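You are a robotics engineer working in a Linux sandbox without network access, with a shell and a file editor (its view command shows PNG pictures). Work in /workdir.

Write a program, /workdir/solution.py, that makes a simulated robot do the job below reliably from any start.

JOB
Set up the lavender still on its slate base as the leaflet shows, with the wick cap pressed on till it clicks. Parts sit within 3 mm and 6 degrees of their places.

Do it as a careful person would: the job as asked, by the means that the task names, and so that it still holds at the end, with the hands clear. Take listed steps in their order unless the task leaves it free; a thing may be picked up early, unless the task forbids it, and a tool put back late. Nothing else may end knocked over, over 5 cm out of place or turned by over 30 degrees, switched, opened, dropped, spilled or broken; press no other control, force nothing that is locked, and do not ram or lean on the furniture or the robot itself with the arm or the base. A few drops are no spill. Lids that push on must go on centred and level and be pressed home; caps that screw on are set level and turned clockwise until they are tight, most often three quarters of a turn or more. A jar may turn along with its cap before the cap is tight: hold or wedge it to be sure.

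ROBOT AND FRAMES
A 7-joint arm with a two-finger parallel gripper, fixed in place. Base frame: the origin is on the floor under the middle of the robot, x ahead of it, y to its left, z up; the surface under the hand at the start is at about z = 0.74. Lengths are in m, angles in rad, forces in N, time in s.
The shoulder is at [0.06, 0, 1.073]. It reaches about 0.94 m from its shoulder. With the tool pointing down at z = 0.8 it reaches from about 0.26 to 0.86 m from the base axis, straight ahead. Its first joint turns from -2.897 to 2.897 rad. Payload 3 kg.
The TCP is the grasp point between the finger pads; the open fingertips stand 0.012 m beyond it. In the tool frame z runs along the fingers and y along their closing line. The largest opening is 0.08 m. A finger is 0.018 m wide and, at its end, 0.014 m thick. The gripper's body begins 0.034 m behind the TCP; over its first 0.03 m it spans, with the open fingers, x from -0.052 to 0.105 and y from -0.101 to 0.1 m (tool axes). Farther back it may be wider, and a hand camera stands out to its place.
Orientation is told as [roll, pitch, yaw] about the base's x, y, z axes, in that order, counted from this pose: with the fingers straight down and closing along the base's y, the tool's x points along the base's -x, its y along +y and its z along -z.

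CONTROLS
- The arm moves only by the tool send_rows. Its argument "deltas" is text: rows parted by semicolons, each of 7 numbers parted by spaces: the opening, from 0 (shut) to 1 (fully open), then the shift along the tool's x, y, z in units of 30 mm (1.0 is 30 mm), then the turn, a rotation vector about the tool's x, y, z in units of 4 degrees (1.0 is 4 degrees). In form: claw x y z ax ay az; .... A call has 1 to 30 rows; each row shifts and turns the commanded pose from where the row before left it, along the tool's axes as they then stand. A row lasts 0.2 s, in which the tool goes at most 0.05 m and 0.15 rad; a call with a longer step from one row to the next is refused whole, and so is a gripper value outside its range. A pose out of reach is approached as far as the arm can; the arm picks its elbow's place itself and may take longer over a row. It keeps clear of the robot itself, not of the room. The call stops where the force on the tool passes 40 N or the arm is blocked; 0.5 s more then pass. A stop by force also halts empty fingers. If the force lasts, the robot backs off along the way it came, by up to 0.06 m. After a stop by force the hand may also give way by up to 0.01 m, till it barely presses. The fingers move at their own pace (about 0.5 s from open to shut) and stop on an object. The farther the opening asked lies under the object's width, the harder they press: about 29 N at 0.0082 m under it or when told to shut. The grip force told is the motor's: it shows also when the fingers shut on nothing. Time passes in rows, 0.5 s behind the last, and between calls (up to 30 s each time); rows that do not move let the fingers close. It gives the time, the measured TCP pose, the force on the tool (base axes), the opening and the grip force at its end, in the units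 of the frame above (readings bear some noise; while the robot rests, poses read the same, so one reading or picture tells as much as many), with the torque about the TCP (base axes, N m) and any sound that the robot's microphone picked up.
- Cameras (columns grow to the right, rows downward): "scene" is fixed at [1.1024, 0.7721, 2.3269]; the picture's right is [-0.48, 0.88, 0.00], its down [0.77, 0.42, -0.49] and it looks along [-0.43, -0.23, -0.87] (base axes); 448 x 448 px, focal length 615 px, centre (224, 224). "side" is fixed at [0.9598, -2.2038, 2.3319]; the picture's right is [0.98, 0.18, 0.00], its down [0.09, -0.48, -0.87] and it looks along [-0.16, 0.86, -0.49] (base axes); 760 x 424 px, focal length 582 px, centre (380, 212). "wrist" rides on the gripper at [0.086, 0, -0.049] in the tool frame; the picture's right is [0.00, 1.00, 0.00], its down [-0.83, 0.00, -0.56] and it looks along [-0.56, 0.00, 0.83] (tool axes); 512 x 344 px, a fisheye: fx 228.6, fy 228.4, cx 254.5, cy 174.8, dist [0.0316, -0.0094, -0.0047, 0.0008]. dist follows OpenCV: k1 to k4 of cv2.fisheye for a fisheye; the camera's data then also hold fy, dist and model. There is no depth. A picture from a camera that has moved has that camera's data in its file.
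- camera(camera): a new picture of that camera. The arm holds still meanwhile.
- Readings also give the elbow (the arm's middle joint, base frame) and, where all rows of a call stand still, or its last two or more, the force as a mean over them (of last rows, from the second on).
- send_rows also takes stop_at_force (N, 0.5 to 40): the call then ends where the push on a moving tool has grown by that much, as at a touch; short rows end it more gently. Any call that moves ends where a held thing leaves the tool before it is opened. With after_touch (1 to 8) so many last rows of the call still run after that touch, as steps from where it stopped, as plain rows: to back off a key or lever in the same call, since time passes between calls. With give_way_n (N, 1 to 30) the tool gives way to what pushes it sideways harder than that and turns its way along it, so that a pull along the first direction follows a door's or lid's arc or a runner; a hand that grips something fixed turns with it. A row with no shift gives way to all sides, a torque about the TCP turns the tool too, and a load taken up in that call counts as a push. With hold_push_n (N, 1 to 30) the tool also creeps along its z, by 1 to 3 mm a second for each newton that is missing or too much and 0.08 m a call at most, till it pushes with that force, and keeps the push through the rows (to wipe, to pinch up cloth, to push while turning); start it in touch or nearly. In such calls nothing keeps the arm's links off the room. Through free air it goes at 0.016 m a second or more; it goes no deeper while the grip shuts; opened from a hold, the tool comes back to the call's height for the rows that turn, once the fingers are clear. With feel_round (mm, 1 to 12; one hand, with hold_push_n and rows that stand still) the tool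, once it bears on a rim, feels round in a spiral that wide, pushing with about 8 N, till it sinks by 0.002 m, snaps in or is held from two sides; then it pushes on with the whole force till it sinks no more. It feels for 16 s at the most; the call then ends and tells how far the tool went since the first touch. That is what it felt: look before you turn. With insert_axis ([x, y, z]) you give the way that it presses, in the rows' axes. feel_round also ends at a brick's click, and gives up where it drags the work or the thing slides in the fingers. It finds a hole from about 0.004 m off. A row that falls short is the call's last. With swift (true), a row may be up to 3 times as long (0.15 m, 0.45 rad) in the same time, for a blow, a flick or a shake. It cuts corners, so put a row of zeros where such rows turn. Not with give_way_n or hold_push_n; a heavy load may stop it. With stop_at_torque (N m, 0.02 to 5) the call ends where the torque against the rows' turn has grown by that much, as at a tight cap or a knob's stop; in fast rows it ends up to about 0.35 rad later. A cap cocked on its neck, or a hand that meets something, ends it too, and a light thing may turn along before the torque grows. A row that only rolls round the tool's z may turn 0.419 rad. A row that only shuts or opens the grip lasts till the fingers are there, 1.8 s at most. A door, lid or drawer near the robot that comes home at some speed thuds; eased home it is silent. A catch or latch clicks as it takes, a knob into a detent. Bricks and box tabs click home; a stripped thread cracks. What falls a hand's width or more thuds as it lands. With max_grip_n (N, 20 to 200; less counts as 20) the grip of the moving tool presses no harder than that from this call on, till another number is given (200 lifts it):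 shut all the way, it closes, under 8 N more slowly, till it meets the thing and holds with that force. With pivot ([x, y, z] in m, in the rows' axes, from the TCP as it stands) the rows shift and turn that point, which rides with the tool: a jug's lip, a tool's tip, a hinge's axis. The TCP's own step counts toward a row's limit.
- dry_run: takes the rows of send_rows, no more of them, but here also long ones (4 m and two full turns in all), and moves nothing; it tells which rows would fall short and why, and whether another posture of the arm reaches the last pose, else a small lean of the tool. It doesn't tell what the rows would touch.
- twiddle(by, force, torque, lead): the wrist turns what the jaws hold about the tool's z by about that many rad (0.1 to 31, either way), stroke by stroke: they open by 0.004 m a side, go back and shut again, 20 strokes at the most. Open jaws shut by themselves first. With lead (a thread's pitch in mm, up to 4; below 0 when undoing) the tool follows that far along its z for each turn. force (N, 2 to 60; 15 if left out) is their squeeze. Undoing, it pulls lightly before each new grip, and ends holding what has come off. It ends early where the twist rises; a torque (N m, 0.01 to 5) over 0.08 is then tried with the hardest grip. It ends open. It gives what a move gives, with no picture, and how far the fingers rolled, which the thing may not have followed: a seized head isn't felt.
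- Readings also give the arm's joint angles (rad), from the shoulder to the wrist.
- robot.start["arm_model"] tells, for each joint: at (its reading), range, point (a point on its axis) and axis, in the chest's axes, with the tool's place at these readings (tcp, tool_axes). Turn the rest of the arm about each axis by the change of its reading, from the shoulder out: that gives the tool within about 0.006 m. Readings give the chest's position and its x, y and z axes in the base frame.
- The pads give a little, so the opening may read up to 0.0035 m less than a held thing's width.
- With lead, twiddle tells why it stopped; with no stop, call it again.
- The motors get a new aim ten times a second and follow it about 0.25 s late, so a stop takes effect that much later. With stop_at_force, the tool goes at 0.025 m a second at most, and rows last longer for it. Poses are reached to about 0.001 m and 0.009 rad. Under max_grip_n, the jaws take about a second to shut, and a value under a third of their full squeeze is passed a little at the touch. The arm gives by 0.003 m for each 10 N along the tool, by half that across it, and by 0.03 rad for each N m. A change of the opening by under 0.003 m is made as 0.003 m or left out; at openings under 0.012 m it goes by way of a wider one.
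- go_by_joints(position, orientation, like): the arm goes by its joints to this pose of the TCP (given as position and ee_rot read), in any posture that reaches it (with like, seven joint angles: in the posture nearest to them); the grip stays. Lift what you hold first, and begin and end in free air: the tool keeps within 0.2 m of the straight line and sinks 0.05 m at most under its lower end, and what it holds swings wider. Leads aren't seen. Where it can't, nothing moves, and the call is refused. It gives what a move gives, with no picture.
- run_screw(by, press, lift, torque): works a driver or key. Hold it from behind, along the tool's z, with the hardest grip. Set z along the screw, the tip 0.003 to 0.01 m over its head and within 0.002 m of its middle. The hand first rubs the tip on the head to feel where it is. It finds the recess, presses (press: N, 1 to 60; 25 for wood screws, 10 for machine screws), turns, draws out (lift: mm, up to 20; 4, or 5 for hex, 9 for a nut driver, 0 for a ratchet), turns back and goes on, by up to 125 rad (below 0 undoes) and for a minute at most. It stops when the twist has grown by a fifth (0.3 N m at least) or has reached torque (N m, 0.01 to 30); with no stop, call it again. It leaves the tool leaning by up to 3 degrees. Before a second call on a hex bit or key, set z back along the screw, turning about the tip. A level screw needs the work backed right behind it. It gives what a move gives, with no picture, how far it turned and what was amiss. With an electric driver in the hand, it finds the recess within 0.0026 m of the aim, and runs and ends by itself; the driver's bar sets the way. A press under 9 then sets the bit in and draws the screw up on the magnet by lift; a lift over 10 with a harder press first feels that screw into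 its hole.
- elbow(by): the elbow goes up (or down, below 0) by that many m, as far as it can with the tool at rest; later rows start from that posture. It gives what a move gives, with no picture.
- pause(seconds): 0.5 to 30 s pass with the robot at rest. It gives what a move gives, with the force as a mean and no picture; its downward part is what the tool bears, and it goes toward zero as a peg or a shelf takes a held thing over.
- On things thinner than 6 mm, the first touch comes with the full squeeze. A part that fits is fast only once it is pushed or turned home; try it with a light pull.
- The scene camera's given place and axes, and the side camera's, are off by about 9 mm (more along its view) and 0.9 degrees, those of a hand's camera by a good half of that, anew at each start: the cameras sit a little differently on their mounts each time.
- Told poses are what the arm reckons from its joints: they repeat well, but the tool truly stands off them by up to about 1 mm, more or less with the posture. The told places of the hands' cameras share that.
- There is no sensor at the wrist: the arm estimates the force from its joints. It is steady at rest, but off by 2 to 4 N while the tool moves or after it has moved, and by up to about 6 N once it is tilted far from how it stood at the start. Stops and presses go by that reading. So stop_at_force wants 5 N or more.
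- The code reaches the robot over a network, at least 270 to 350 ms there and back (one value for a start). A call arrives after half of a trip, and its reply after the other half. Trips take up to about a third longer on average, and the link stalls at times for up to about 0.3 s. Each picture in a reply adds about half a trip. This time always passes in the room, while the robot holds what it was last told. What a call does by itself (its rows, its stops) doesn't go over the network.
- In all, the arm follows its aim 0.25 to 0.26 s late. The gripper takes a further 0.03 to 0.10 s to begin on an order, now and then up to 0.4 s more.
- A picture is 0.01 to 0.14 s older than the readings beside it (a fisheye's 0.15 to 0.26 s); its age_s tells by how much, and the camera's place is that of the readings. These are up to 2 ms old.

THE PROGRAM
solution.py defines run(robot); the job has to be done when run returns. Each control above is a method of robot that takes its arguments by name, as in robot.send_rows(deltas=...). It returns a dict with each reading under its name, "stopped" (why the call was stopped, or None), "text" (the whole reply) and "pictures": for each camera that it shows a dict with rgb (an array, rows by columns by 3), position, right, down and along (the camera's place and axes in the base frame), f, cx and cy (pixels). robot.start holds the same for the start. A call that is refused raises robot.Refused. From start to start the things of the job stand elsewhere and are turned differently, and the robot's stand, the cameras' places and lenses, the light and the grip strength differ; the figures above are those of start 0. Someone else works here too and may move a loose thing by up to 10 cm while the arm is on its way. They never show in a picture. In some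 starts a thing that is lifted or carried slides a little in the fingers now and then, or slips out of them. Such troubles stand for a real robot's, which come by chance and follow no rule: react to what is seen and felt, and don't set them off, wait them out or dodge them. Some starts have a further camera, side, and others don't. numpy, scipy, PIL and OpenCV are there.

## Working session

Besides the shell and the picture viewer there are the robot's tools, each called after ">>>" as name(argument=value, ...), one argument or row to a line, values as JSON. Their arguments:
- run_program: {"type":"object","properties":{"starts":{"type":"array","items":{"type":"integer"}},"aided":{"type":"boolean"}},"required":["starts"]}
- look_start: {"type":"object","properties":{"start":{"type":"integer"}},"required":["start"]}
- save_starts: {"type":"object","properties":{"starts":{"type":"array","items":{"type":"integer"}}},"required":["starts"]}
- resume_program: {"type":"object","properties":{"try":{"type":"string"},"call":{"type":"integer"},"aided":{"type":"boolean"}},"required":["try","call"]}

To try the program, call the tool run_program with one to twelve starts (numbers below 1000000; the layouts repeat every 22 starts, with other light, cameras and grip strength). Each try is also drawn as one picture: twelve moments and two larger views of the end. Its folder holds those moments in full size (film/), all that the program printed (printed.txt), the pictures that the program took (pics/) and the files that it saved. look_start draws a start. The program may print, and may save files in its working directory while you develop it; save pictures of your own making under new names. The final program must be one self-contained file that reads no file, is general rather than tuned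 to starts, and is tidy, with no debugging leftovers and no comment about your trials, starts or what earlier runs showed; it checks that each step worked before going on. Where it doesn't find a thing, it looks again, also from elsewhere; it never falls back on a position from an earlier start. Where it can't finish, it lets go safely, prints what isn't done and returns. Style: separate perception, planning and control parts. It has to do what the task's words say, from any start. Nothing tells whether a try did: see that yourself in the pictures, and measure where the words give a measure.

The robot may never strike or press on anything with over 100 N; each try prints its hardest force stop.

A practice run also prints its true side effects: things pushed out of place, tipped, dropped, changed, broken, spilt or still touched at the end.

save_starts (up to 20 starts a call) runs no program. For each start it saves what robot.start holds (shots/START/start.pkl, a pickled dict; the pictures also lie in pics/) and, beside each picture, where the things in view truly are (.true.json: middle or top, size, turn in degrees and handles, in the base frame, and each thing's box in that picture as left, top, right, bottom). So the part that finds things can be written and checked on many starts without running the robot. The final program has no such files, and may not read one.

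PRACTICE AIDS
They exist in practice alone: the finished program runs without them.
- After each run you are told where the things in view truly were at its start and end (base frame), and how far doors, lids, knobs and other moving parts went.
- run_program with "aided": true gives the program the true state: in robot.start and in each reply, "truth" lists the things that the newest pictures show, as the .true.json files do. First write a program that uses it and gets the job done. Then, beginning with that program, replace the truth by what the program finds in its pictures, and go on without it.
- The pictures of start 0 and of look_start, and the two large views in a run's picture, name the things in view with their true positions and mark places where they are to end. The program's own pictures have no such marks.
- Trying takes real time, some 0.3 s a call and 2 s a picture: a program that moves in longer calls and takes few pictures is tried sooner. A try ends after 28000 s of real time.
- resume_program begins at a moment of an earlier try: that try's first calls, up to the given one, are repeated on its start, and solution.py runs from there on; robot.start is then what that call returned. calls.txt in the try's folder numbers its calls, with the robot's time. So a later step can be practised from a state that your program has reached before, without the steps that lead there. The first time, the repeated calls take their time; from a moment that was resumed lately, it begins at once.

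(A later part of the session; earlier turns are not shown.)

```bash
cd /workdir/dev; cat src/f1_job.py
```

```text
# ======================================================================================
# The job
# ======================================================================================

class Scout:
    """Carries the camera about to find things."""

    SURVEY_HEIGHT = 1.05
    # Azimuth (degrees) and distance from the shoulder.
    SURVEY_STOPS = [(0, 0.40), (24, 0.40), (48, 0.40), (72, 0.40), (96, 0.40),
                    (92, 0.62), (70, 0.62), (48, 0.62), (26, 0.62), (4, 0.62)]
    SURVEY_STRETCH = (0.4, 0.4), 0.6
    # Over a spot: drawn in by, twist, pitch.
    CALIBRATION_STOPS = [(0.03, -1.4, 0), (0, 0, 0.35), (0.05, 0, -0.15),
                         (0, 1.5, 0), (0, 3.0, 0), (0, 3.0, -0.3)]
    ROUND_STOPS = [(0, -1.4, 0), (0.02, 0, 0), (0, 1.5, 0), (0, 3.0, 0)]
    # Where a stop is hard to reach: higher by, leaning outward by, drawn in by.
    MAKESHIFTS = np.array(list(itertools.product(
        (0, 0.04, 0.08, 0.12), (0, 0.15, 0.3, 0.45), (0, -0.05, 0.05, 0.1))))

    def __init__(self, station):
        self.station, self.scene, self.surveys = station, station.scene, 0

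    def views_from(self, tools):
        station, views = self.station, []
        station.hand.set_fingers(Hand.SPAN)
        for tool in tools:
            path = station.route(tool)
            try:
                if path is not None:
                    station.hand.travel(path)
                    views.append(station.camera.look())
            except Blocked:
                station.hand.withdraw()
        return views

    def survey(self):
        """Views of the whole table, from other places each time."""
        aside, twist = [(0, 0), (10, 0.7), (-8, -0.7)][self.surveys % 3]
        self.surveys += 1
        arm, height = self.station.arm, self.SURVEY_HEIGHT
        return self.views_from(arm.tool_at(np.radians(azimuth + aside), distance, height, twist)
                               for azimuth, distance in self.SURVEY_STOPS)

    def look_round(self, spot, stops=ROUND_STOPS):
        """Close views of a spot from all sides. Where the arm needs it, the hand stays
        higher, leans outward or stands off the spot."""
        arm, scene, tools = self.station.arm, self.scene, []
        azimuth, distance = arm.polar(pose(spot) @ DOWN)[:2]
        tops = [body.cloud()[:, 2].max() for body in scene.near(pose(spot))
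                if body.shape is not LEAFLET]
        height = max(0.16, max(tops, default=0) + 0.045 - scene.level)
        costs = np.abs(self.MAKESHIFTS) @ [10, 2, 10]
        for drawn_in, twist, pitch in stops:
            options = []
            for rise, lean, off in self.MAKESHIFTS:
                back = drawn_in + off + (height + rise) * np.tan(lean)
                options.append(arm.tool_at(azimuth, distance - back, scene.level + height + rise,
                                           twist, -lean * np.sin(twist),
                                           pitch - lean * np.cos(twist)))
            tools.append(options[np.argmin(0.4 * arm.solve(options)[0] + costs)])
        return self.views_from(tools)

    def explore(self):
        """Finds the slate, calibrates the camera on it and finds the parts."""
        camera, scene = self.station.camera, self.scene
        for _ in range(4):
            scene.slate, scene.fixtures = None, []
            views = self.survey()
            camera.learn_colours(views)
            if self.find_base(views) and self.calibrate(views):
                break
        else:
            raise Trouble("the slate wasn't found")
        found = scene.take_stock(views, *self.SURVEY_STRETCH) or self.follow_leads([])
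        if not (found or any(self.search() for _ in range(3))):
            raise Trouble(f"not to be found: {', '.join(step.name for step in scene.missing())}")

    def find_base(self, views):
        scene = self.scene
        volume = ColourVolume(views, *self.SURVEY_STRETCH, scene.level)
        scene.slate = find_slate(volume, views)
        if scene.slate:
            scene.fixtures += filter(None, [find_leaflet(volume, views, [scene.slate])])
        return scene.slate

    def calibrate(self, earlier_views):
        views = self.look_round(self.scene.slate.middle, self.CALIBRATION_STOPS)
        camera, slate = self.station.camera, self.scene.slate
        for _ in range(3):
            mount, slate, spread = calibrate(views, slate)
            dev_note("cal", spread=spread, mount=mount, slate=slate.frame)  # DEV
            camera.remount(mount if spread < 2 else CAMERA_MOUNT, views + earlier_views)
        self.scene.slate = slate
        return spread < 0.35

    def examine(self, spot, visited):
        visited.append(spot[:2])
        views = self.look_round(spot)
        self.scene.inspect_near(views, spot)
        return bool(views) and self.scene.take_stock(views, spot, 0.22)

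    def follow_leads(self, visited):
        """Looks closer at the likeliest spots not yet visited, till all is accounted for."""
        for _ in range(3):
            lead, _ = best_of(fit for fit in self.scene.leads if all(
                np.linalg.norm(fit[0].middle[:2] - spot) > 0.05 for spot in visited))
            if lead is None:
                return False
            if self.examine(lead.middle, visited):
                return True
        return False

    def search(self, spot=None):
        """Looks round the spot and then, while something is missing, all over the table.
        Tells whether everything is accounted for."""
        scene, visited = self.scene, []
        scene.leads, scene.hunches = [], []
        return (spot is not None and (self.examine(spot, visited) or self.follow_leads(visited))
                or scene.take_stock(self.survey(), *self.SURVEY_STRETCH)
                or self.follow_leads(visited) or scene.go_by_hunches())


class Fitter:
    """Takes parts and sets them down. The load is the held part in the tool's frame."""

    SEATED = 1.8 * MM

    def __init__(self, station):
        self.station, self.hand, self.scene = station, station.hand, station.scene
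        self.look = station.camera.look
        self.transfer, self.load, self.load_as_taken = None, None, None

    # ---- Taking a part -------------------------------------------------------------------

    def line_up(self, plan):
        """Brings the hand over the part of the transfer that `plan` gives and finds the part
        there exactly. Where it turns out to be turned or shifted, plans again."""
        scene, turn = self.scene, np.pi
        for _ in range(5):
            self.transfer = transfer = plan()
            if transfer is None:
                raise Trouble("there is no way to take the part")
            expected, grip = transfer.body, transfer.grip
            self.hand.set_fingers(grip.opening)
            self.station.go(grip.backed_off(transfer.tool(expected)))
            if not (expected.stands and expected.shape in (RING, COIL)):
                turn = 0.12
            views, others = [self.look()], scene.near(expected.frame, expected)
            body, quality = settle(expected, views, 6 * MM, others, turn)
            if quality < 0.55:
                body, quality = best_of([(body, quality), settle(expected, views, 14 * MM, others)])
            dev_note("look", body=body, was=expected, quality=quality, grip=grip.tool, cost=transfer.cost, to=transfer.step and transfer.step.name)  # DEV
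            if quality < PLAUSIBLE:
                raise Trouble("a part isn't where it was", expected.middle)
            body = trued(body, views, others)
            scene.loose[scene.loose.index(expected)] = transfer.body = body
            if (angle_between(expected.frame, body.frame) < 0.1
                    and gap(expected.frame, body.frame) < 7 * MM):
                return transfer
            turn = 0.12
        raise Trouble("a part can't be made out", expected.middle)

    def take(self):
        hand, transfer = self.hand, self.transfer
        body, grip = transfer.body, transfer.grip
        goal = transfer.tool(body)
        way = goal[:3, :3] @ grip.way
        hand.approach(goal, np.array([40, 22, 8, 0]) * MM, way)
        if gap(hand.tool, goal) > 2.5 * MM or not hand.grasp(grip.width):
            hand.set_fingers(grip.opening)
            hand.withdraw(way=way)
            raise Blocked("the fingers didn't get hold of a part", body.middle)
        view = self.look()
        self.scene.forget(body)
        held = inverse(view.tool) @ body.frame @ transfer.turn
        dev_note("shut", held=held, shown=refine(body, [view], IN_SEAT)[1])  # DEV
        centred = (inverse(grip.tool) - held)[1, 3]
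        self.load = self.load_as_taken = Body(body.shape, shifted(held, (0, centred, 0)))
        hand.withdraw()

    # ---- Setting it down -----------------------------------------------------------------

    def check_load(self):
        view = self.look()
        self.load = fit_load(self.load, view)
        return view

    def carry(self, target, depth):
        """Brings the load over the target. Gives a view from there."""
        self.station.go(raised(target @ inverse(self.load.frame), depth + HEADROOM), self.load)
        return self.check_load()

    def slate_in(self, view, *in_front):
        scene = self.scene
        slate, shown = refine(scene.slate, [view], ON_TABLE, [*in_front, *scene.built()])
        dev_note("slate", slate=slate, was=scene.slate, shown=shown)  # DEV
        if shown < 0.45:
            raise Trouble("the slate isn't where it was", scene.slate.middle)
        if gap(slate.frame, scene.slate.frame) > 1.5 * MM:
            scene.slate = slate
        return slate

    def insert(self, target, depth, feel):
        """Lowers the load into its seat at the target. Gives how far it then stands proud."""
        hand, goal = self.hand, target @ inverse(self.load.frame)

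        def proud():
            return (hand.tool @ self.load.frame - target)[2, 3]

        if (hand.approach(goal, depth + np.array([16, 8, 2.5]) * MM)
                and not hand.sink((hand.tool - goal)[2, 3] + 8 * MM)):
            self.load = self.load_as_taken
            dev_note("sunk", touched=False)  # DEV
            return np.inf
        dev_note("sunk", proud=proud() * 1000, miss=(hand.tool @ self.load.frame - target)[:3, 3])  # DEV
        if proud() > self.SEATED:
            self.check_load()
        if proud() > self.SEATED:
            hand.press(10)
            dev_note("pushed", proud=proud() * 1000)  # DEV
        if proud() > self.SEATED and feel:
            hand.press(10, rows=5, feel_round=4)
            dev_note("felt", proud=proud() * 1000, text=hand.reading["text"])  # DEV
        return proud()

    def hover(self, target):
        """Lowers the load to a target at which it is to touch nothing."""
        goal = target @ inverse(self.load.frame)
        return 0.0 if self.hand.approach(goal, np.array([24, 16, 11, 5, 0]) * MM) else np.inf

    def install(self):
        scene, hand, step = self.scene, self.hand, self.transfer.step
        turn = inverse(raised(scene.slate.frame @ step.place, step.drop)) @ self.transfer.target
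        place = scene.seat(step) @ turn
        for attempt in range(3):
            view = self.carry(scene.slate.frame @ place, step.depth)
            slate = self.slate_in(view, Body(step.shape, view.tool @ self.load.frame))
            if step.drop:
                proud = self.hover(raised(slate.frame @ place, step.drop))
            else:
                proud = self.insert(slate.frame @ place, step.depth, feel=attempt > 0)
            if (proud < np.clip(0.4 * step.depth, 3 * MM, 4.5 * MM)
                    or step.shape is CAP and hand.heard_click):
                break
            hand.withdraw(step.depth + HEADROOM)
        else:
            raise Trouble(f"the {step.name} won't go in", slate.middle)
        hand.let_go(self.transfer.grip)
        scene.placed[step.name] = Body(step.shape, place)
        if proud > self.SEATED and step.shape is not CAP:
            raise Trouble(f"the {step.name} may sit high", (slate.frame @ place)[:3, 3])

    def set_down(self, target, anyway=False):
        """Sets the load down on the table or in a holder; it has to be found again."""
        for attempt in range(3):
            if attempt:
                self.hand.withdraw(SETTING_DEPTH + HEADROOM)
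            self.carry(target, SETTING_DEPTH)
            if self.insert(target, SETTING_DEPTH, feel=attempt > 0) < 6 * MM:
                break
        else:
            if not anyway:
                raise Blocked("a part can't be set down there", target[:3, 3])
        self.hand.let_go(self.transfer.grip)
        self.scene.last_rests[self.load.shape].append(target)

    # ---- Finishing and checking a step ---------------------------------------------------

    def measure(self, step):
        """The placed part, as a view from where the hand is shows it."""
        scene, view = self.scene, self.look()
        slate, others = self.slate_in(view), scene.built(step.name)
        part = Body(step.shape, slate.frame @ scene.placed[step.name].frame)
        part, _ = search(part, [view], shifts_within(3 * MM if step.drop else MM, 0.5 * MM), others)
        part, shown = refine(part, [view], IN_SEAT, others)
        part = trued(part, [view], others)
        dev_note("measure", off=inverse(slate.frame @ step.place) @ part.frame, shown=shown, misfit=misfit(part.frame, slate.frame @ scene.aim(step), step.shape))  # DEV
        if shown < 0.35:
            raise Trouble(f"the {step.name} isn't seen in its place", part.middle)
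        scene.placed[step.name] = Body(step.shape, inverse(slate.frame) @ part.frame)
        return misfit(part.frame, slate.frame @ scene.aim(step), step.shape)

    def stance_over(self, step, height, opening):
        """Brings the hand over a placed part. Gives the pose at which the lowest edge of
        the fingertips is at this height on the part's axis."""
        part = Body(step.shape, self.scene.slate.frame @ self.scene.placed[step.name].frame)
        grips = [Grip(tool, opening - 14 * MM, upward(tool))
                 for pitch in np.radians(range(-32, 33, 8))
                 for tool in [pose(height * UP) @ tip(pitch) @ DOWN
                              @ pose((9 * MM * np.sign(pitch), 0, -12 * MM))]]
        planner = self.station.planner(step.name)
        transfer = planner.transfer([part], grips, part.frame @ part.shape.turns())
        if transfer is None:
            raise Trouble(f"the {step.name} can't be reached")
        self.hand.set_fingers(opening)
        self.station.go(raised(transfer.tool(part), 30 * MM))
        return transfer.tool(part)

    def touch(self, goal):
        hand = self.hand
        if hand.approach(goal, np.array([16, 8, 3]) * MM) and hand.sink(8 * MM):
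            return
        hand.withdraw()
        raise Trouble("the fingertips didn't meet the part where it should be")

    def press_home(self, step):
        """Presses on the cap, to both sides of its wick, till it clicks."""
        hand = self.hand
        self.touch(self.stance_over(step, 18 * MM, 12.5 * MM))
        for force in (12, 18, 22, 26, 30):
            if hand.heard_click:
                break
            hand.press(force)
        dev_note("pressed", clicked=hand.heard_click, force=force)  # DEV
        hand.withdraw()
        if not hand.heard_click:
            raise Trouble(f"the {step.name} didn't click")

    def centre(self, step):
        """Slides a part that was let fall to the middle of its place with a light touch."""
        scene = self.scene
        goal = self.stance_over(step, step.shape.high[2], 0)
        self.touch(goal)
        off = (scene.placed[step.name].frame - step.place)[:3, 3] * [1, 1, 0]
        self.hand.press(4, -scene.slate.frame[:3, :3] @ off)
        self.hand.withdraw()
        self.hand.set_fingers(Hand.SPAN)

    def finish(self, step):
        """Checks that the part sits well, and does what is left to do for it."""
        off = self.measure(step)
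        for _ in range(4):
            if step.drop and off > 0.6:
                self.centre(step)
                off = self.measure(step)
        if off > SITS_WELL:
            spot = apply(self.scene.slate.frame, step.place[:3, 3])
            raise Trouble(f"the {step.name} sits badly", spot)
        if step.shape is CAP and not self.hand.heard_click:
            self.press_home(step)


class Job:
    """Takes the leaflet's steps in their order and deals with what goes wrong."""

    ROUNDS_A_STEP = 12

    def __init__(self, robot):
        self.station = Station(robot)
        self.scout, self.fitter = Scout(self.station), Fitter(self.station)
        self.hand, self.scene = self.station.hand, self.station.scene
        self.strategy = Strategy(self.station.arm, self.scene, self.hand)
        self.looked_ahead = False

    def undone(self):
        return [step for step in self.scene.steps if step.name not in self.scene.finished]

    def move_part(self, plan):
        """One transfer, as `plan` gives it. If it fails, the part goes back to where it was."""
        fitter = self.fitter
        try:
            transfer = fitter.line_up(plan)
            fitter.take()
            if transfer.step:
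                fitter.install()
            else:
                fitter.set_down(transfer.target)
                self.scout.search(apply(transfer.target, transfer.body.shape.middle))
        except Trouble as trouble:
            if isinstance(trouble, Blocked):
                self.strategy.shunned.append(fitter.transfer)
            if self.hand.held_width:
                self.hand.withdraw(30 * MM)
                fitter.set_down(transfer.body.frame @ transfer.turn, anyway=True)
                self.scene.loose.append(transfer.body)
            body = fitter.transfer and fitter.transfer.body
            if body in self.scene.loose and not body.stands:
                self.scene.forget(body)
            raise

    def look_ahead(self):
        """Before the still grows tall, moves a part out from behind it."""
        body = self.strategy.part_walled_in()
        self.looked_ahead = body is None or self.strategy.aside(body) is None
        if not self.looked_ahead:
            self.move_part(lambda: self.strategy.aside(self.scene.loose_near(body)))

    def advance(self):
        """Finishes a part that has been placed, or else moves the next one."""
        undone = self.undone()
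        step = next((step for step in undone if step.name in self.scene.placed), undone[0])
        if step.name in self.scene.placed:
            self.fitter.finish(step)
            self.scene.finished.add(step.name)
            self.strategy.shunned.clear()
        elif step.shape is LEG and not self.looked_ahead:
            self.look_ahead()
        else:
            self.move_part(lambda: self.strategy.next_transfer(step))
        if not self.undone():
            self.scout.search(self.scene.slate.middle)

    def run(self):
        self.scout.explore()
        rounds = Counter()
        while self.undone():
            name = self.undone()[0].name
            DEV["step"] = name  # DEV
            dev_state(self)  # DEV
            rounds[name] += 1
            if rounds[name] > self.ROUNDS_A_STEP:
                raise Trouble(f"the {name} has been tried often enough")
            try:
                self.advance()
            except Trouble as trouble:
                print(f"At the {name}: {trouble}.")
                dev_note("trouble", what=str(trouble), tool=self.hand.tool)  # DEV
                dev_scene(self.scene, "before")  # DEV
                spot = self.hand.tool[:3, 3] if trouble.spot is None else trouble.spot
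                self.step_back(40 * MM)
                self.scout.search(spot)

    def step_back(self, height=0.1):
        """Sets down whatever is still held, and takes the hand away."""
        hand = self.hand
        if hand.held_width:
            hand.sink(hand.tool[2, 3] - self.scene.level)
            hand.set_fingers(hand.width + 14 * MM)
        hand.withdraw(height)


def run(robot):
    DEV["on"] = True; DEV["start"] = {k: v for k, v in robot.start.items() if k in ("arm_model", "chest position")}  # DEV
    job = Job(robot)
    for part in (job.run, job.step_back):
        try:
            part()
        except (Trouble, robot.Refused) as trouble:
            print(f"Stopped: {trouble}.")
    undone = [step.name for step in job.undone()]
    print(f"Not done: {', '.join(undone)}." if undone else "The still is set up.")
```

```bash
cd /workdir/dev; cat src/a_base.py src/b1_shapes.py src/b2_parts.py
```

```text
"""Sets up the lavender still on its slate base, step by step as the leaflet shows.

The parts of this file: geometry, models of the things, perception (hand camera only),
planning, control, and the job itself. Poses are 4 x 4 matrices; lengths are in m
unless a table says mm.
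"""
import contextlib
import copy
import functools
import itertools
from collections import Counter, defaultdict
from dataclasses import dataclass, replace

import cv2
import numpy as np
from scipy import ndimage
from scipy.optimize import least_squares
from scipy.spatial import ConvexHull, Delaunay, cKDTree
from scipy.spatial.transform import Rotation

MM = 0.001
UP = np.array([0.0, 0.0, 1.0])
TABLE_LEVEL = 0.74


class Trouble(Exception):
    """Something didn't go as planned. `spot` is where to look, if not under the hand."""

    def __init__(self, what, spot=None):
        super().__init__(what)
        self.spot = spot


class Blocked(Trouble):
    """The hand or the arm met something on its way."""


# ======================================================================================
# Geometry
# ======================================================================================

def pose(position=(0, 0, 0), rotvec=(0, 0, 0)):
    result = np.eye(4)
    result[:3, :3] = Rotation.from_rotvec(rotvec).as_matrix()
    result[:3, 3] = position
    return result


def upright(position, yaw=0.0):
    return pose(position, (0, 0, yaw))


def spin(angle):
    return pose(rotvec=(0, 0, angle))


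def tip(angle):
    return pose(rotvec=(0, angle, 0))


def inverse(frame):
    result = np.eye(4)
    result[:3, :3] = frame[:3, :3].T
    result[:3, 3] = -frame[:3, 3] @ frame[:3, :3]
    return result


def apply(frame, points):
    return np.asarray(points) @ frame[:3, :3].T + frame[:3, 3]


def shifted(frame, shift):
    result = frame.copy()
    result[:3, 3] += shift
    return result


def raised(frame, height):
    return shifted(frame, height * UP)


def turned(frame, rotvec, centre):
    """The frame after a turn (base axes) about this point."""
    return pose(centre, rotvec) @ shifted(frame, -np.asarray(centre))


def rotvec_of(frame):
    return Rotation.from_matrix(frame[:3, :3]).as_rotvec()


def yaw_of(frame):
    return np.arctan2(frame[1, 0] - frame[0, 1], frame[0, 0] + frame[1, 1])


def tilt_of(frame):
    return np.arccos(np.clip(frame[2, 2], -1, 1))


def gap(first, second):
    return np.linalg.norm(first[:3, 3] - second[:3, 3])


def level_gap(first, second):
    return np.linalg.norm(first[:2, 3] - second[:2, 3])


def angle_between(first, second):
    return np.linalg.norm(rotvec_of(inverse(first) @ second))


def wrapped(angle, period=2 * np.pi):
    return (angle + period / 2) % period - period / 2


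def unit(vectors):
    return vectors / np.maximum(np.linalg.norm(vectors, axis=-1, keepdims=True), 1e-12)


def heading(angle):
    return np.stack([np.cos(angle), np.sin(angle), np.zeros_like(angle)], -1)


def grid(*axes):
    return np.stack(np.meshgrid(*axes, indexing="ij"), -1)


# ======================================================================================
# Models of the things (tables in mm, from the middle of each thing's foot)
# ======================================================================================

SPACING = 2.5 * MM


def steps_between(first, last, spacing=SPACING):
    first, last = np.asarray(first, float), np.asarray(last, float)
    return np.linspace(first, last, int(np.linalg.norm(last - first) / spacing) + 2)


class Lathe:
    """A solid of revolution about an upright axis, from its (radius, height) corners."""

    CELL = 0.25 * MM

    def __init__(self, colour, corners, at=(0, 0)):
        self.colour = colour
        self.origin = np.array([*at, 0]) * MM
        self.corners = corners = np.array(corners, float) * MM
        count = max(24, int(2 * np.pi * corners[:, 0].max() / SPACING))
        outward = heading(np.linspace(0, 2 * np.pi, count + 1))
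        sides = unit(np.roll(corners, -1, 0) - corners)
        faces = sides[:, ::-1] * [1, -1]
        sharp = np.sum(sides * np.roll(sides, 1, 0), 1) < np.cos(0.6)
        blended = unit(faces + np.roll(faces, 1, 0))

        def swept(section):
            return section[:, None, :1] * outward + section[:, None, 1:] * UP

        self.patches, self.creases = [], []
        for this, following in enumerate(np.roll(range(len(corners)), -1)):
            if corners[this, 0] + corners[following, 0] == 0:
                continue
            section = steps_between(corners[this], corners[following])
            ends = [faces[this] if sharp[k] else blended[k] for k in (this, following)]
            normals = unit(np.linspace(*ends, len(section)))
            self.patches.append((self.origin + swept(section), swept(normals)))
            if sharp[this] and corners[this, 0] > 0:
                circle = self.origin + swept(section[:1])[0, 1:]
                self.creases.append((circle, np.cross(UP, outward[1:])))
        self.low = corners.min(0) - 2 * MM
        filled = np.zeros(((corners.max(0) + 2 * MM - self.low) / self.CELL).astype(int), np.uint8)
        polygon = np.where(corners[:, :1] == 0, corners - [2 * MM, 0], corners)
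        cv2.fillPoly(filled, [np.rint((polygon - self.low)[:, ::-1] / self.CELL).astype(int)], 1)
        self.core = ndimage.distance_transform_edt(filled) * self.CELL > 0.7 * MM

    def holds(self, points):
        local = points - self.origin
        section = np.stack([np.hypot(local[:, 0], local[:, 1]), local[:, 2]], 1)
        index = np.rint((section - self.low) / self.CELL).astype(int)
        return self.core[tuple(np.clip(index, 0, np.array(self.core.shape) - 1).T)]


class Tube:
    """A round bar along a path."""

    def __init__(self, colour, path, radius):
        self.colour, self.radius = colour, radius * MM
        path = np.array(path, float) * MM
        reach = np.r_[0, np.cumsum(np.linalg.norm(np.diff(path, axis=0), axis=1))]

        def resampled(spacing):
            marks = steps_between(0, reach[-1], spacing)
            return np.stack([np.interp(marks, reach, axis) for axis in path.T], 1)

        spine = resampled(SPACING)
        along = unit(np.gradient(spine, axis=0))
        least_used = np.eye(3)[np.abs(along).max(0).argmin()]
        first = unit(np.cross(along, least_used))
        angles = np.linspace(0, 2 * np.pi, 21)[:, None]
        normals = (first[:, None] * np.cos(angles)
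                   + np.cross(along, first)[:, None] * np.sin(angles))
        points = spine[:, None] + self.radius * normals
        self.patches = [(points, normals)]
        self.creases = [(points[k, 1:], np.cross(along[k], normals[k, 1:])) for k in (0, -1)]
        self.spine = cKDTree(resampled(MM))
        self.low = path.min(0) - self.radius - 3 * MM
        empty = np.ones(self.cells(path.max(0) + self.radius + 3 * MM), bool)
        empty[tuple(self.cells(self.spine.data).T)] = False
        self.close = ndimage.distance_transform_edt(empty) < radius + 1.3

    def cells(self, points):
        return ((points - self.low) / MM).astype(int)

    def holds(self, points):
        held = self.close[tuple(np.clip(self.cells(points), 0, np.array(self.close.shape) - 1).T)]
        distance, index = self.spine.query(points[held])
        held[held] = (distance < self.radius - 0.45 * MM) & (index > 0) & (index < self.spine.n - 1)
        return held


class Block:
    """A box between two corners, leaning back about the x axis by `lean`."""

    def __init__(self, colour, low, high, lean=0.0, spacing=2 * SPACING):
        self.colour = colour
        self.low, self.high = np.array(low) * MM, np.array(high) * MM
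        self.axes = Rotation.from_euler("x", lean).as_matrix()
        points = grid(*(steps_between(*ends, spacing) for ends in zip(self.low, self.high)))
        points = points @ self.axes
        self.patches, self.creases = [], []
        for axis, direction in enumerate(self.axes):
            for end, sign in ((0, -1), (-1, 1)):
                face = np.take(points, end, axis)
                self.patches.append((face, np.broadcast_to(sign * direction, face.shape)))
            for first, second in itertools.product((0, -1), repeat=2):
                line = np.moveaxis(points, axis, 0)[:, first, second]
                self.creases.append((line, np.broadcast_to(direction, line.shape)))

    def holds(self, points):
        local = points @ self.axes.T
        return np.all((local > self.low + 0.45 * MM) & (local < self.high - 0.45 * MM), 1)


class Shape:
    """A rigid thing made of solids. It looks the same again after a turn by `period`
    about its upright axis (0: after any turn) and, if `reversible`, upside down."""

    def __init__(self, *solids, period=0.0, reversible=False):
        self.solids, self.period, self.reversible = solids, period, reversible
        points, normals, colours, links = [], [], [], []
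        for solid in solids:
            for patch, facing in solid.patches:
                index = len(colours) + np.arange(patch[..., 0].size).reshape(patch.shape[:2])
                links += [np.stack([index[1:].ravel(), index[:-1].ravel()], 1),
                          np.stack([index[:, 1:].ravel(), index[:, :-1].ravel()], 1)]
                points.append(patch.reshape(-1, 3))
                normals.append(facing.reshape(-1, 3))
                colours += [solid.colour] * index.size
        self.points, self.normals = np.concatenate(points), np.concatenate(normals)
        self.colours, self.links = np.array(colours), np.concatenate(links)
        creases = [crease for solid in solids for crease in solid.creases]
        self.crease_points, self.crease_lines = map(np.concatenate, zip(*creases))
        self.spacing = np.linalg.norm(np.diff(self.points[self.links], axis=1), axis=2).max()
        self.low, self.high = self.points.min(0), self.points.max(0)
        self.middle = (self.low + self.high) / 2 * UP
        self.radius = np.linalg.norm(self.points[:, :2], axis=1).max()
        self.extent = np.linalg.norm(self.points - self.middle, axis=1).max()
        self.sparse = thinned(self.points, max(self.radius / 16, 4 * MM))
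        self.cloud = self.points[thinned(self.points, SPACING)]
        self.tree = cKDTree(self.cloud)
        self.hull = self.points[ConvexHull(self.points).vertices]

    @functools.cache
    def turns(self):
        angles = np.arange(0, 6.28, self.period or np.radians(12))
        return np.array([spin(angle) for angle in angles])

    @functools.cache
    def symmetries(self):
        """The motions after which the thing is the same again."""
        flipped = turned(np.eye(4), (0, np.pi, 0), self.middle) @ self.turns()
        return np.concatenate([self.turns(), flipped][:1 + self.reversible])

    def resting(self, attitude):
        """The thing's frame when it is turned so and touches z = 0, its middle over the origin."""
        x, y, _ = apply(attitude, self.middle)
        return shifted(attitude, (-x, -y, -apply(attitude, self.hull)[:, 2].min()))

    @functools.cache
    def stable_tilts(self, roll=0.0):
        """The tilts at which the thing comes to rest, each with how far from it the thing
        still falls back."""
        tilts = np.radians(np.arange(181))
        hull = apply(spin(roll), self.hull - self.cloud.mean(0))
        heights = np.array([-apply(tip(tilt), hull)[:, 2].min() for tilt in tilts])
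        peaks = tilts[heights == ndimage.maximum_filter1d(heights, 7, mode="mirror")]
        dips = tilts[heights == ndimage.minimum_filter1d(heights, 15, mode="mirror")]
        dips = dips[dips < 2] if self.reversible else dips
        return [(tilt, np.abs(peaks - tilt).min()) for tilt in dips]

    @functools.cache
    def fallen_rests(self):
        """The thing's frames when it lies on z = 0 otherwise than on its foot. A round
        thing may also balance on its widest part."""
        rolls = (np.pi / 2, -np.pi / 2) if self.period else (0.0,)
        attitudes = [(tilt, roll) for roll in rolls
                     for tilt, _ in self.stable_tilts(roll) if tilt > 1]
        if not self.period and all(abs(tilt - np.pi / 2) > 0.1 for tilt, _ in attitudes):
            attitudes.append((np.pi / 2, 0.0))
        return [self.resting(tip(tilt) @ spin(roll)) for tilt, roll in attitudes]

    def blocks(self, starts, directions):
        """Which of these rays run through the thing."""
        with np.errstate(divide="ignore", invalid="ignore"):
            planes = (np.array([self.low, self.high])[:, None] - starts) / directions
        enter = np.maximum(planes.min(0).max(1), 0.5 * MM)
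        length = np.maximum(np.nan_to_num(planes.max(0).min(1) - enter), 0)
        counts = np.ceil(length / (1.5 * MM)).astype(int)
        ray = np.repeat(np.arange(len(starts)), counts)
        step = np.arange(len(ray)) - np.repeat(np.cumsum(counts) - counts, counts)
        samples = starts[ray] + (enter[ray] + step * 1.5 * MM)[:, None] * directions[ray]
        blocked = np.zeros(len(starts), bool)
        for solid in self.solids:
            blocked[ray[solid.holds(samples)]] = True
        return blocked

    def edges(self, eye):
        """Points of the creases and contours as seen from `eye`, hidden ones too, each
        with the direction across its edge."""
        facing = np.sum(self.normals * (eye - self.points), 1)
        first, second = self.links[facing[self.links[:, 0]] * facing[self.links[:, 1]] < 0].T
        share = (facing[first] / (facing[first] - facing[second]))[:, None]
        points = self.points[first] * (1 - share) + self.points[second] * share
        across = self.normals[first] * (1 - share) + self.normals[second] * share
        crease_across = np.cross(self.crease_lines, eye - self.crease_points)
        return (np.concatenate([points, self.crease_points]),
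                unit(np.concatenate([across, crease_across])))


def thinned(points, cell):
    """Indices that keep one point in each cell of this size."""
    return np.unique(np.floor(points / cell).astype(int), axis=0, return_index=True)[1]


class Body:
    """A shape at a pose."""

    def __init__(self, shape, frame):
        self.shape, self.frame = shape, frame
        self.middle = apply(frame, shape.middle)
        self.stands = tilt_of(frame) < 0.01

    def moved(self, change):
        """The body after a shift and a turn (base axes) about its middle."""
        return Body(self.shape, shifted(turned(self.frame, change[3:], self.middle), change[:3]))

    def blocks(self, starts, directions):
        back = inverse(self.frame)
        return self.shape.blocks(apply(back, starts), directions @ back[:3, :3].T)

    def cloud(self):
        return apply(self.frame, self.shape.cloud)

    def farthest_from(self, other):
        """How far, at the most and along any axis, a point of the body is from the other's."""
        hull = self.shape.hull
        return np.abs(apply(self.frame, hull) - apply(other.frame, hull)).max()

    def rolled(self, rotvec):
        """The body after a turn (base axes) about its bulk, resting as low as before."""
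        body = Body(self.shape, turned(self.frame, rotvec, self.cloud().mean(0)))
        return Body(self.shape, raised(body.frame, self.footprint[0, 2] - body.footprint[0, 2]))

    def lies_like(self, other):
        """Whether the two bodies rest on the same side."""
        return ((self.frame @ self.shape.symmetries())[:, 2, :3] @ other.frame[2, :3]).max() > 0.95

    def same_as(self, other):
        return (np.linalg.norm(self.middle - other.middle) < MM and self.lies_like(other)
                and abs(self.frame[:3, 2] @ other.frame[:3, 2] - 1) < 0.01)

    def runs_into(self, other):
        """Whether the two bodies would take up the same space."""
        shape = self.shape
        inner = (shape.points - 2.5 * MM * shape.normals)[shape.sparse]
        inner = apply(inverse(other.frame) @ self.frame, inner)
        return np.any([solid.holds(inner) for solid in other.shape.solids], 0).mean() > 0.04

    def footprint(self):
        """The corners of the body's outline as seen from above, at the level of its foot."""
        corners = apply(self.frame, self.shape.hull)
        corners[:, 2] = corners[:, 2].min()
        return corners[ConvexHull(corners[:, :2]).vertices]

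    def covers(self, points):
        """Which points lie within the footprint."""
        sides = np.roll(self.footprint, -1, 0) - self.footprint
        return (np.cross(sides, points[:, None] - self.footprint)[..., 2] >= 0).all(1)

    def probes(self):
        """Points on the lower part of the skin, most on what shows from above, and points
        just off it; each with the skin's colour."""
        shape, up = self.shape, self.frame[2, :3]
        points, normals = shape.points[shape.sparse], shape.normals[shape.sparse]
        exposed = ~shape.blocks(points + MM * normals, np.broadcast_to(up + 1e-6, points.shape))
        exposed &= apply(self.frame, points)[:, 2] < 0.12
        weights = np.cumsum((0.25 + (normals @ up).clip(-0.25)) * exposed)
        chosen = np.searchsorted(weights, np.linspace(0, weights[-1], 82)[1:-1])
        colours = shape.colours[shape.sparse][chosen]
        aside = points[chosen] + 10 * MM * normals[chosen]
        free = shape.tree.query(aside)[0] > 8 * MM
        return ((apply(self.frame, points[chosen]), colours),
                (apply(self.frame, aside[free]), colours[free]))


def disc(radius, low, high):
    return [(0, low), (radius, low), (radius, high), (0, high)]


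def hoop(inner, outer, low, high):
    return [(inner, low), (outer, low), (outer, high), (inner, high)]


def cup(inner, outer, low, floor, high):
    return [(0, low), (outer, low), (outer, high), (inner, high), (inner, floor), (0, floor)]

def bends(corners, radius):
    """A path through these corners with each one rounded off to this radius."""
    corners = np.array(corners, float)
    path = [corners[0]]
    for before, corner, after in zip(corners, corners[1:], corners[2:]):
        back, onward = unit(before - corner), unit(after - corner)
        half = np.arccos(back @ onward) / 2
        centre = corner + unit(back + onward) * radius / np.sin(half)
        ends = [corner + side * radius / np.tan(half) - centre for side in (back, onward)]
        path += list(centre + radius * unit(np.linspace(*ends, 12)))
    return path + [corners[-1]]


def helix(radius, low, high, turns):
    angles = np.linspace(-2 * np.pi * turns, 0, 200)
    return radius * heading(angles) + np.linspace(low, high, 200)[:, None] * UP


LUGS = 48 * heading(np.radians([90, 210, 330]))
FLAME, DROP = np.array([[-72.5, 0, 0], [72.5, 0, 0]])
HOLES = np.concatenate([FLAME + LUGS, DROP + LUGS])

SLATE = Shape(Block("grey", (-150, -70, 0), (150, 70, 18)),
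              *(Lathe("grey", hoop(4.5, 7.7, 17, 18.3), at=hole[:2]) for hole in HOLES),
              Lathe("brass", hoop(21.5, 25.5, 17, 22), at=FLAME[:2]),
              Lathe("grey", hoop(21.5, 25.5, 17, 22), at=DROP[:2]), period=2 * np.pi)
BURNER = Shape(Lathe("brass", [(0, 0), (20, 0), (20, 19.5), (18, 22), (8.8, 22), (8, 29), (0, 29)]))
BEAKER = Shape(Lathe("grey", cup(17, 20, 0, 3, 42)))
CAP = Shape(Lathe("grey", [(0, 0), (13, 0), (13, 16.2), (3, 18), (3, 25.3), (0, 25.3)]))
LEG = Shape(Lathe("black", disc(7, 11, 61)),
            Lathe("grey", [(0, 0), (2.8, 0), (4, 2), (4, 70), (2.8, 72), (0, 72)]), reversible=True)
RING = Shape(Lathe("black", hoop(44.6, 50.5, 0, 14)),
             *(Lathe("black", disc(10, 0, 14), at=lug[:2]) for lug in LUGS),
             period=2 * np.pi / 3, reversible=True)
BOILER = Shape(Lathe("copper", [(0, 0), (43, 0), (43, 8), (51, 8), (53.5, 22), (54, 34),
                                (49.6, 44.7), (41.5, 54.5), (28, 59), (28, 74), (24.3, 74),
                                (24.3, 55), (0, 55)]))
BUCKET = Shape(Lathe("copper", [(0, 0), (43, 0), (43, 8), (51, 8), (51, 70), (47.7, 70),
                                (47.7, 12), (0, 12)]))
COLUMN = Shape(Lathe("copper", [(0, 0), (22.7, 0), (22.7, 9.5), (28, 9.5), (28, 52), (24.3, 52),
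                                (24.3, 14), (0, 14)]))
CARTRIDGE = Shape(Lathe("grey", disc(22, 0, 20.4)),
                  Lathe("purple", [(0, 20), (20.7, 20), (19, 24.4), (0, 24.4)]))
HEAD = Shape(Lathe("copper", [(0, 0), (22.7, 0), (22.7, 9.5), (28, 9.5), (30, 20), (29.3, 28.7),
                              (24, 37.3), (16, 43), (9.4, 46), (0, 46)]),
             Lathe("brass", cup(5.8, 9.4, 45, 46, 60)))
SPOKE = np.array([(41.5, 0, 49.6), (0, 0, 55.1)])
COIL = Shape(Tube("copper", helix(41.5, 3.4, 49.6, 4), 3.4),
             Tube("copper", helix(41.5, 3.4, 3.4, 1), 3.4), Tube("copper", SPOKE, 3.4),
             Lathe("brass", cup(5.8, 9.4, 54.6, 72, 86)), period=2 * np.pi)
PIPE_PATH = bends([(-72.5, 0, 70), (-72.5, 0, 110), (72.5, 0, 55), (72.5, 0, 0)], 14)
PIPE = Shape(Tube("copper", PIPE_PATH, 5), Tube("wood", [(-24.6, 0, 91.8), (14.5, 0, 77)], 9),
             period=2 * np.pi)
RACK = Shape(Block("wood", (-62, -42, 0), (62, 42, 20)), period=np.pi)
STAND = Shape(Block("wood", (-92, -25, -12), (92, 25, 0)),
              Block("wood", (-83, -10.5, -1), (-62, 10.5, 70)),
              Lathe("wood", disc(11, 69, 84), at=FLAME[:2]),
              Lathe("wood", disc(11, -1, 14), at=DROP[:2]), period=2 * np.pi)
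PIPE_IN_STAND = Shape(*PIPE.solids, *STAND.solids, period=2 * np.pi)
LEAFLET = Shape(Block("grey", (-210, 0, 6), (210, 4, 305), lean=0.5, spacing=10 * MM),
                period=2 * np.pi)
# How high over the table the things stand that are laid out in a holder.
FOOT_HEIGHTS = {LEG: 9 * MM, PIPE_IN_STAND: 12 * MM}

# The hand, in the tool's frame; a finger's y counts from its pad.
FINGER = Shape(Block("black", (-10, 0, -7), (10, 15, 12), spacing=SPACING),
               Block("grey", (-11, 9, -13), (11, 22, -6)),
               Block("grey", (-11, 14, -21), (11, 24, -12)),
               Block("grey", (-12, 17, -36), (12, 29, -19)))
PALM = Shape(Block("grey", (-32, -103, -105), (32, 103, -34), spacing=7 * MM),
             Block("grey", (-54, -18, -90), (-20, 18, -34), spacing=7 * MM),
             Block("grey", (70, -18, -75), (107, 18, -34), spacing=7 * MM),
             Block("grey", (20, -18, -120), (95, 18, -70), spacing=7 * MM))

CAMERA_MOUNT = pose((0.086, 0, -0.0494), Rotation.from_matrix(
    [[0, -0.8265, -0.563], [1, 0, 0], [0, -0.563, 0.8265]]).as_rotvec())
FINGER_ROW = 240
LENS_CIRCLE = 255


def fingers(tool, opening):
    return [Body(FINGER, tool @ spin(turn) @ pose((0, opening / 2, 0))) for turn in (0, np.pi)]
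```

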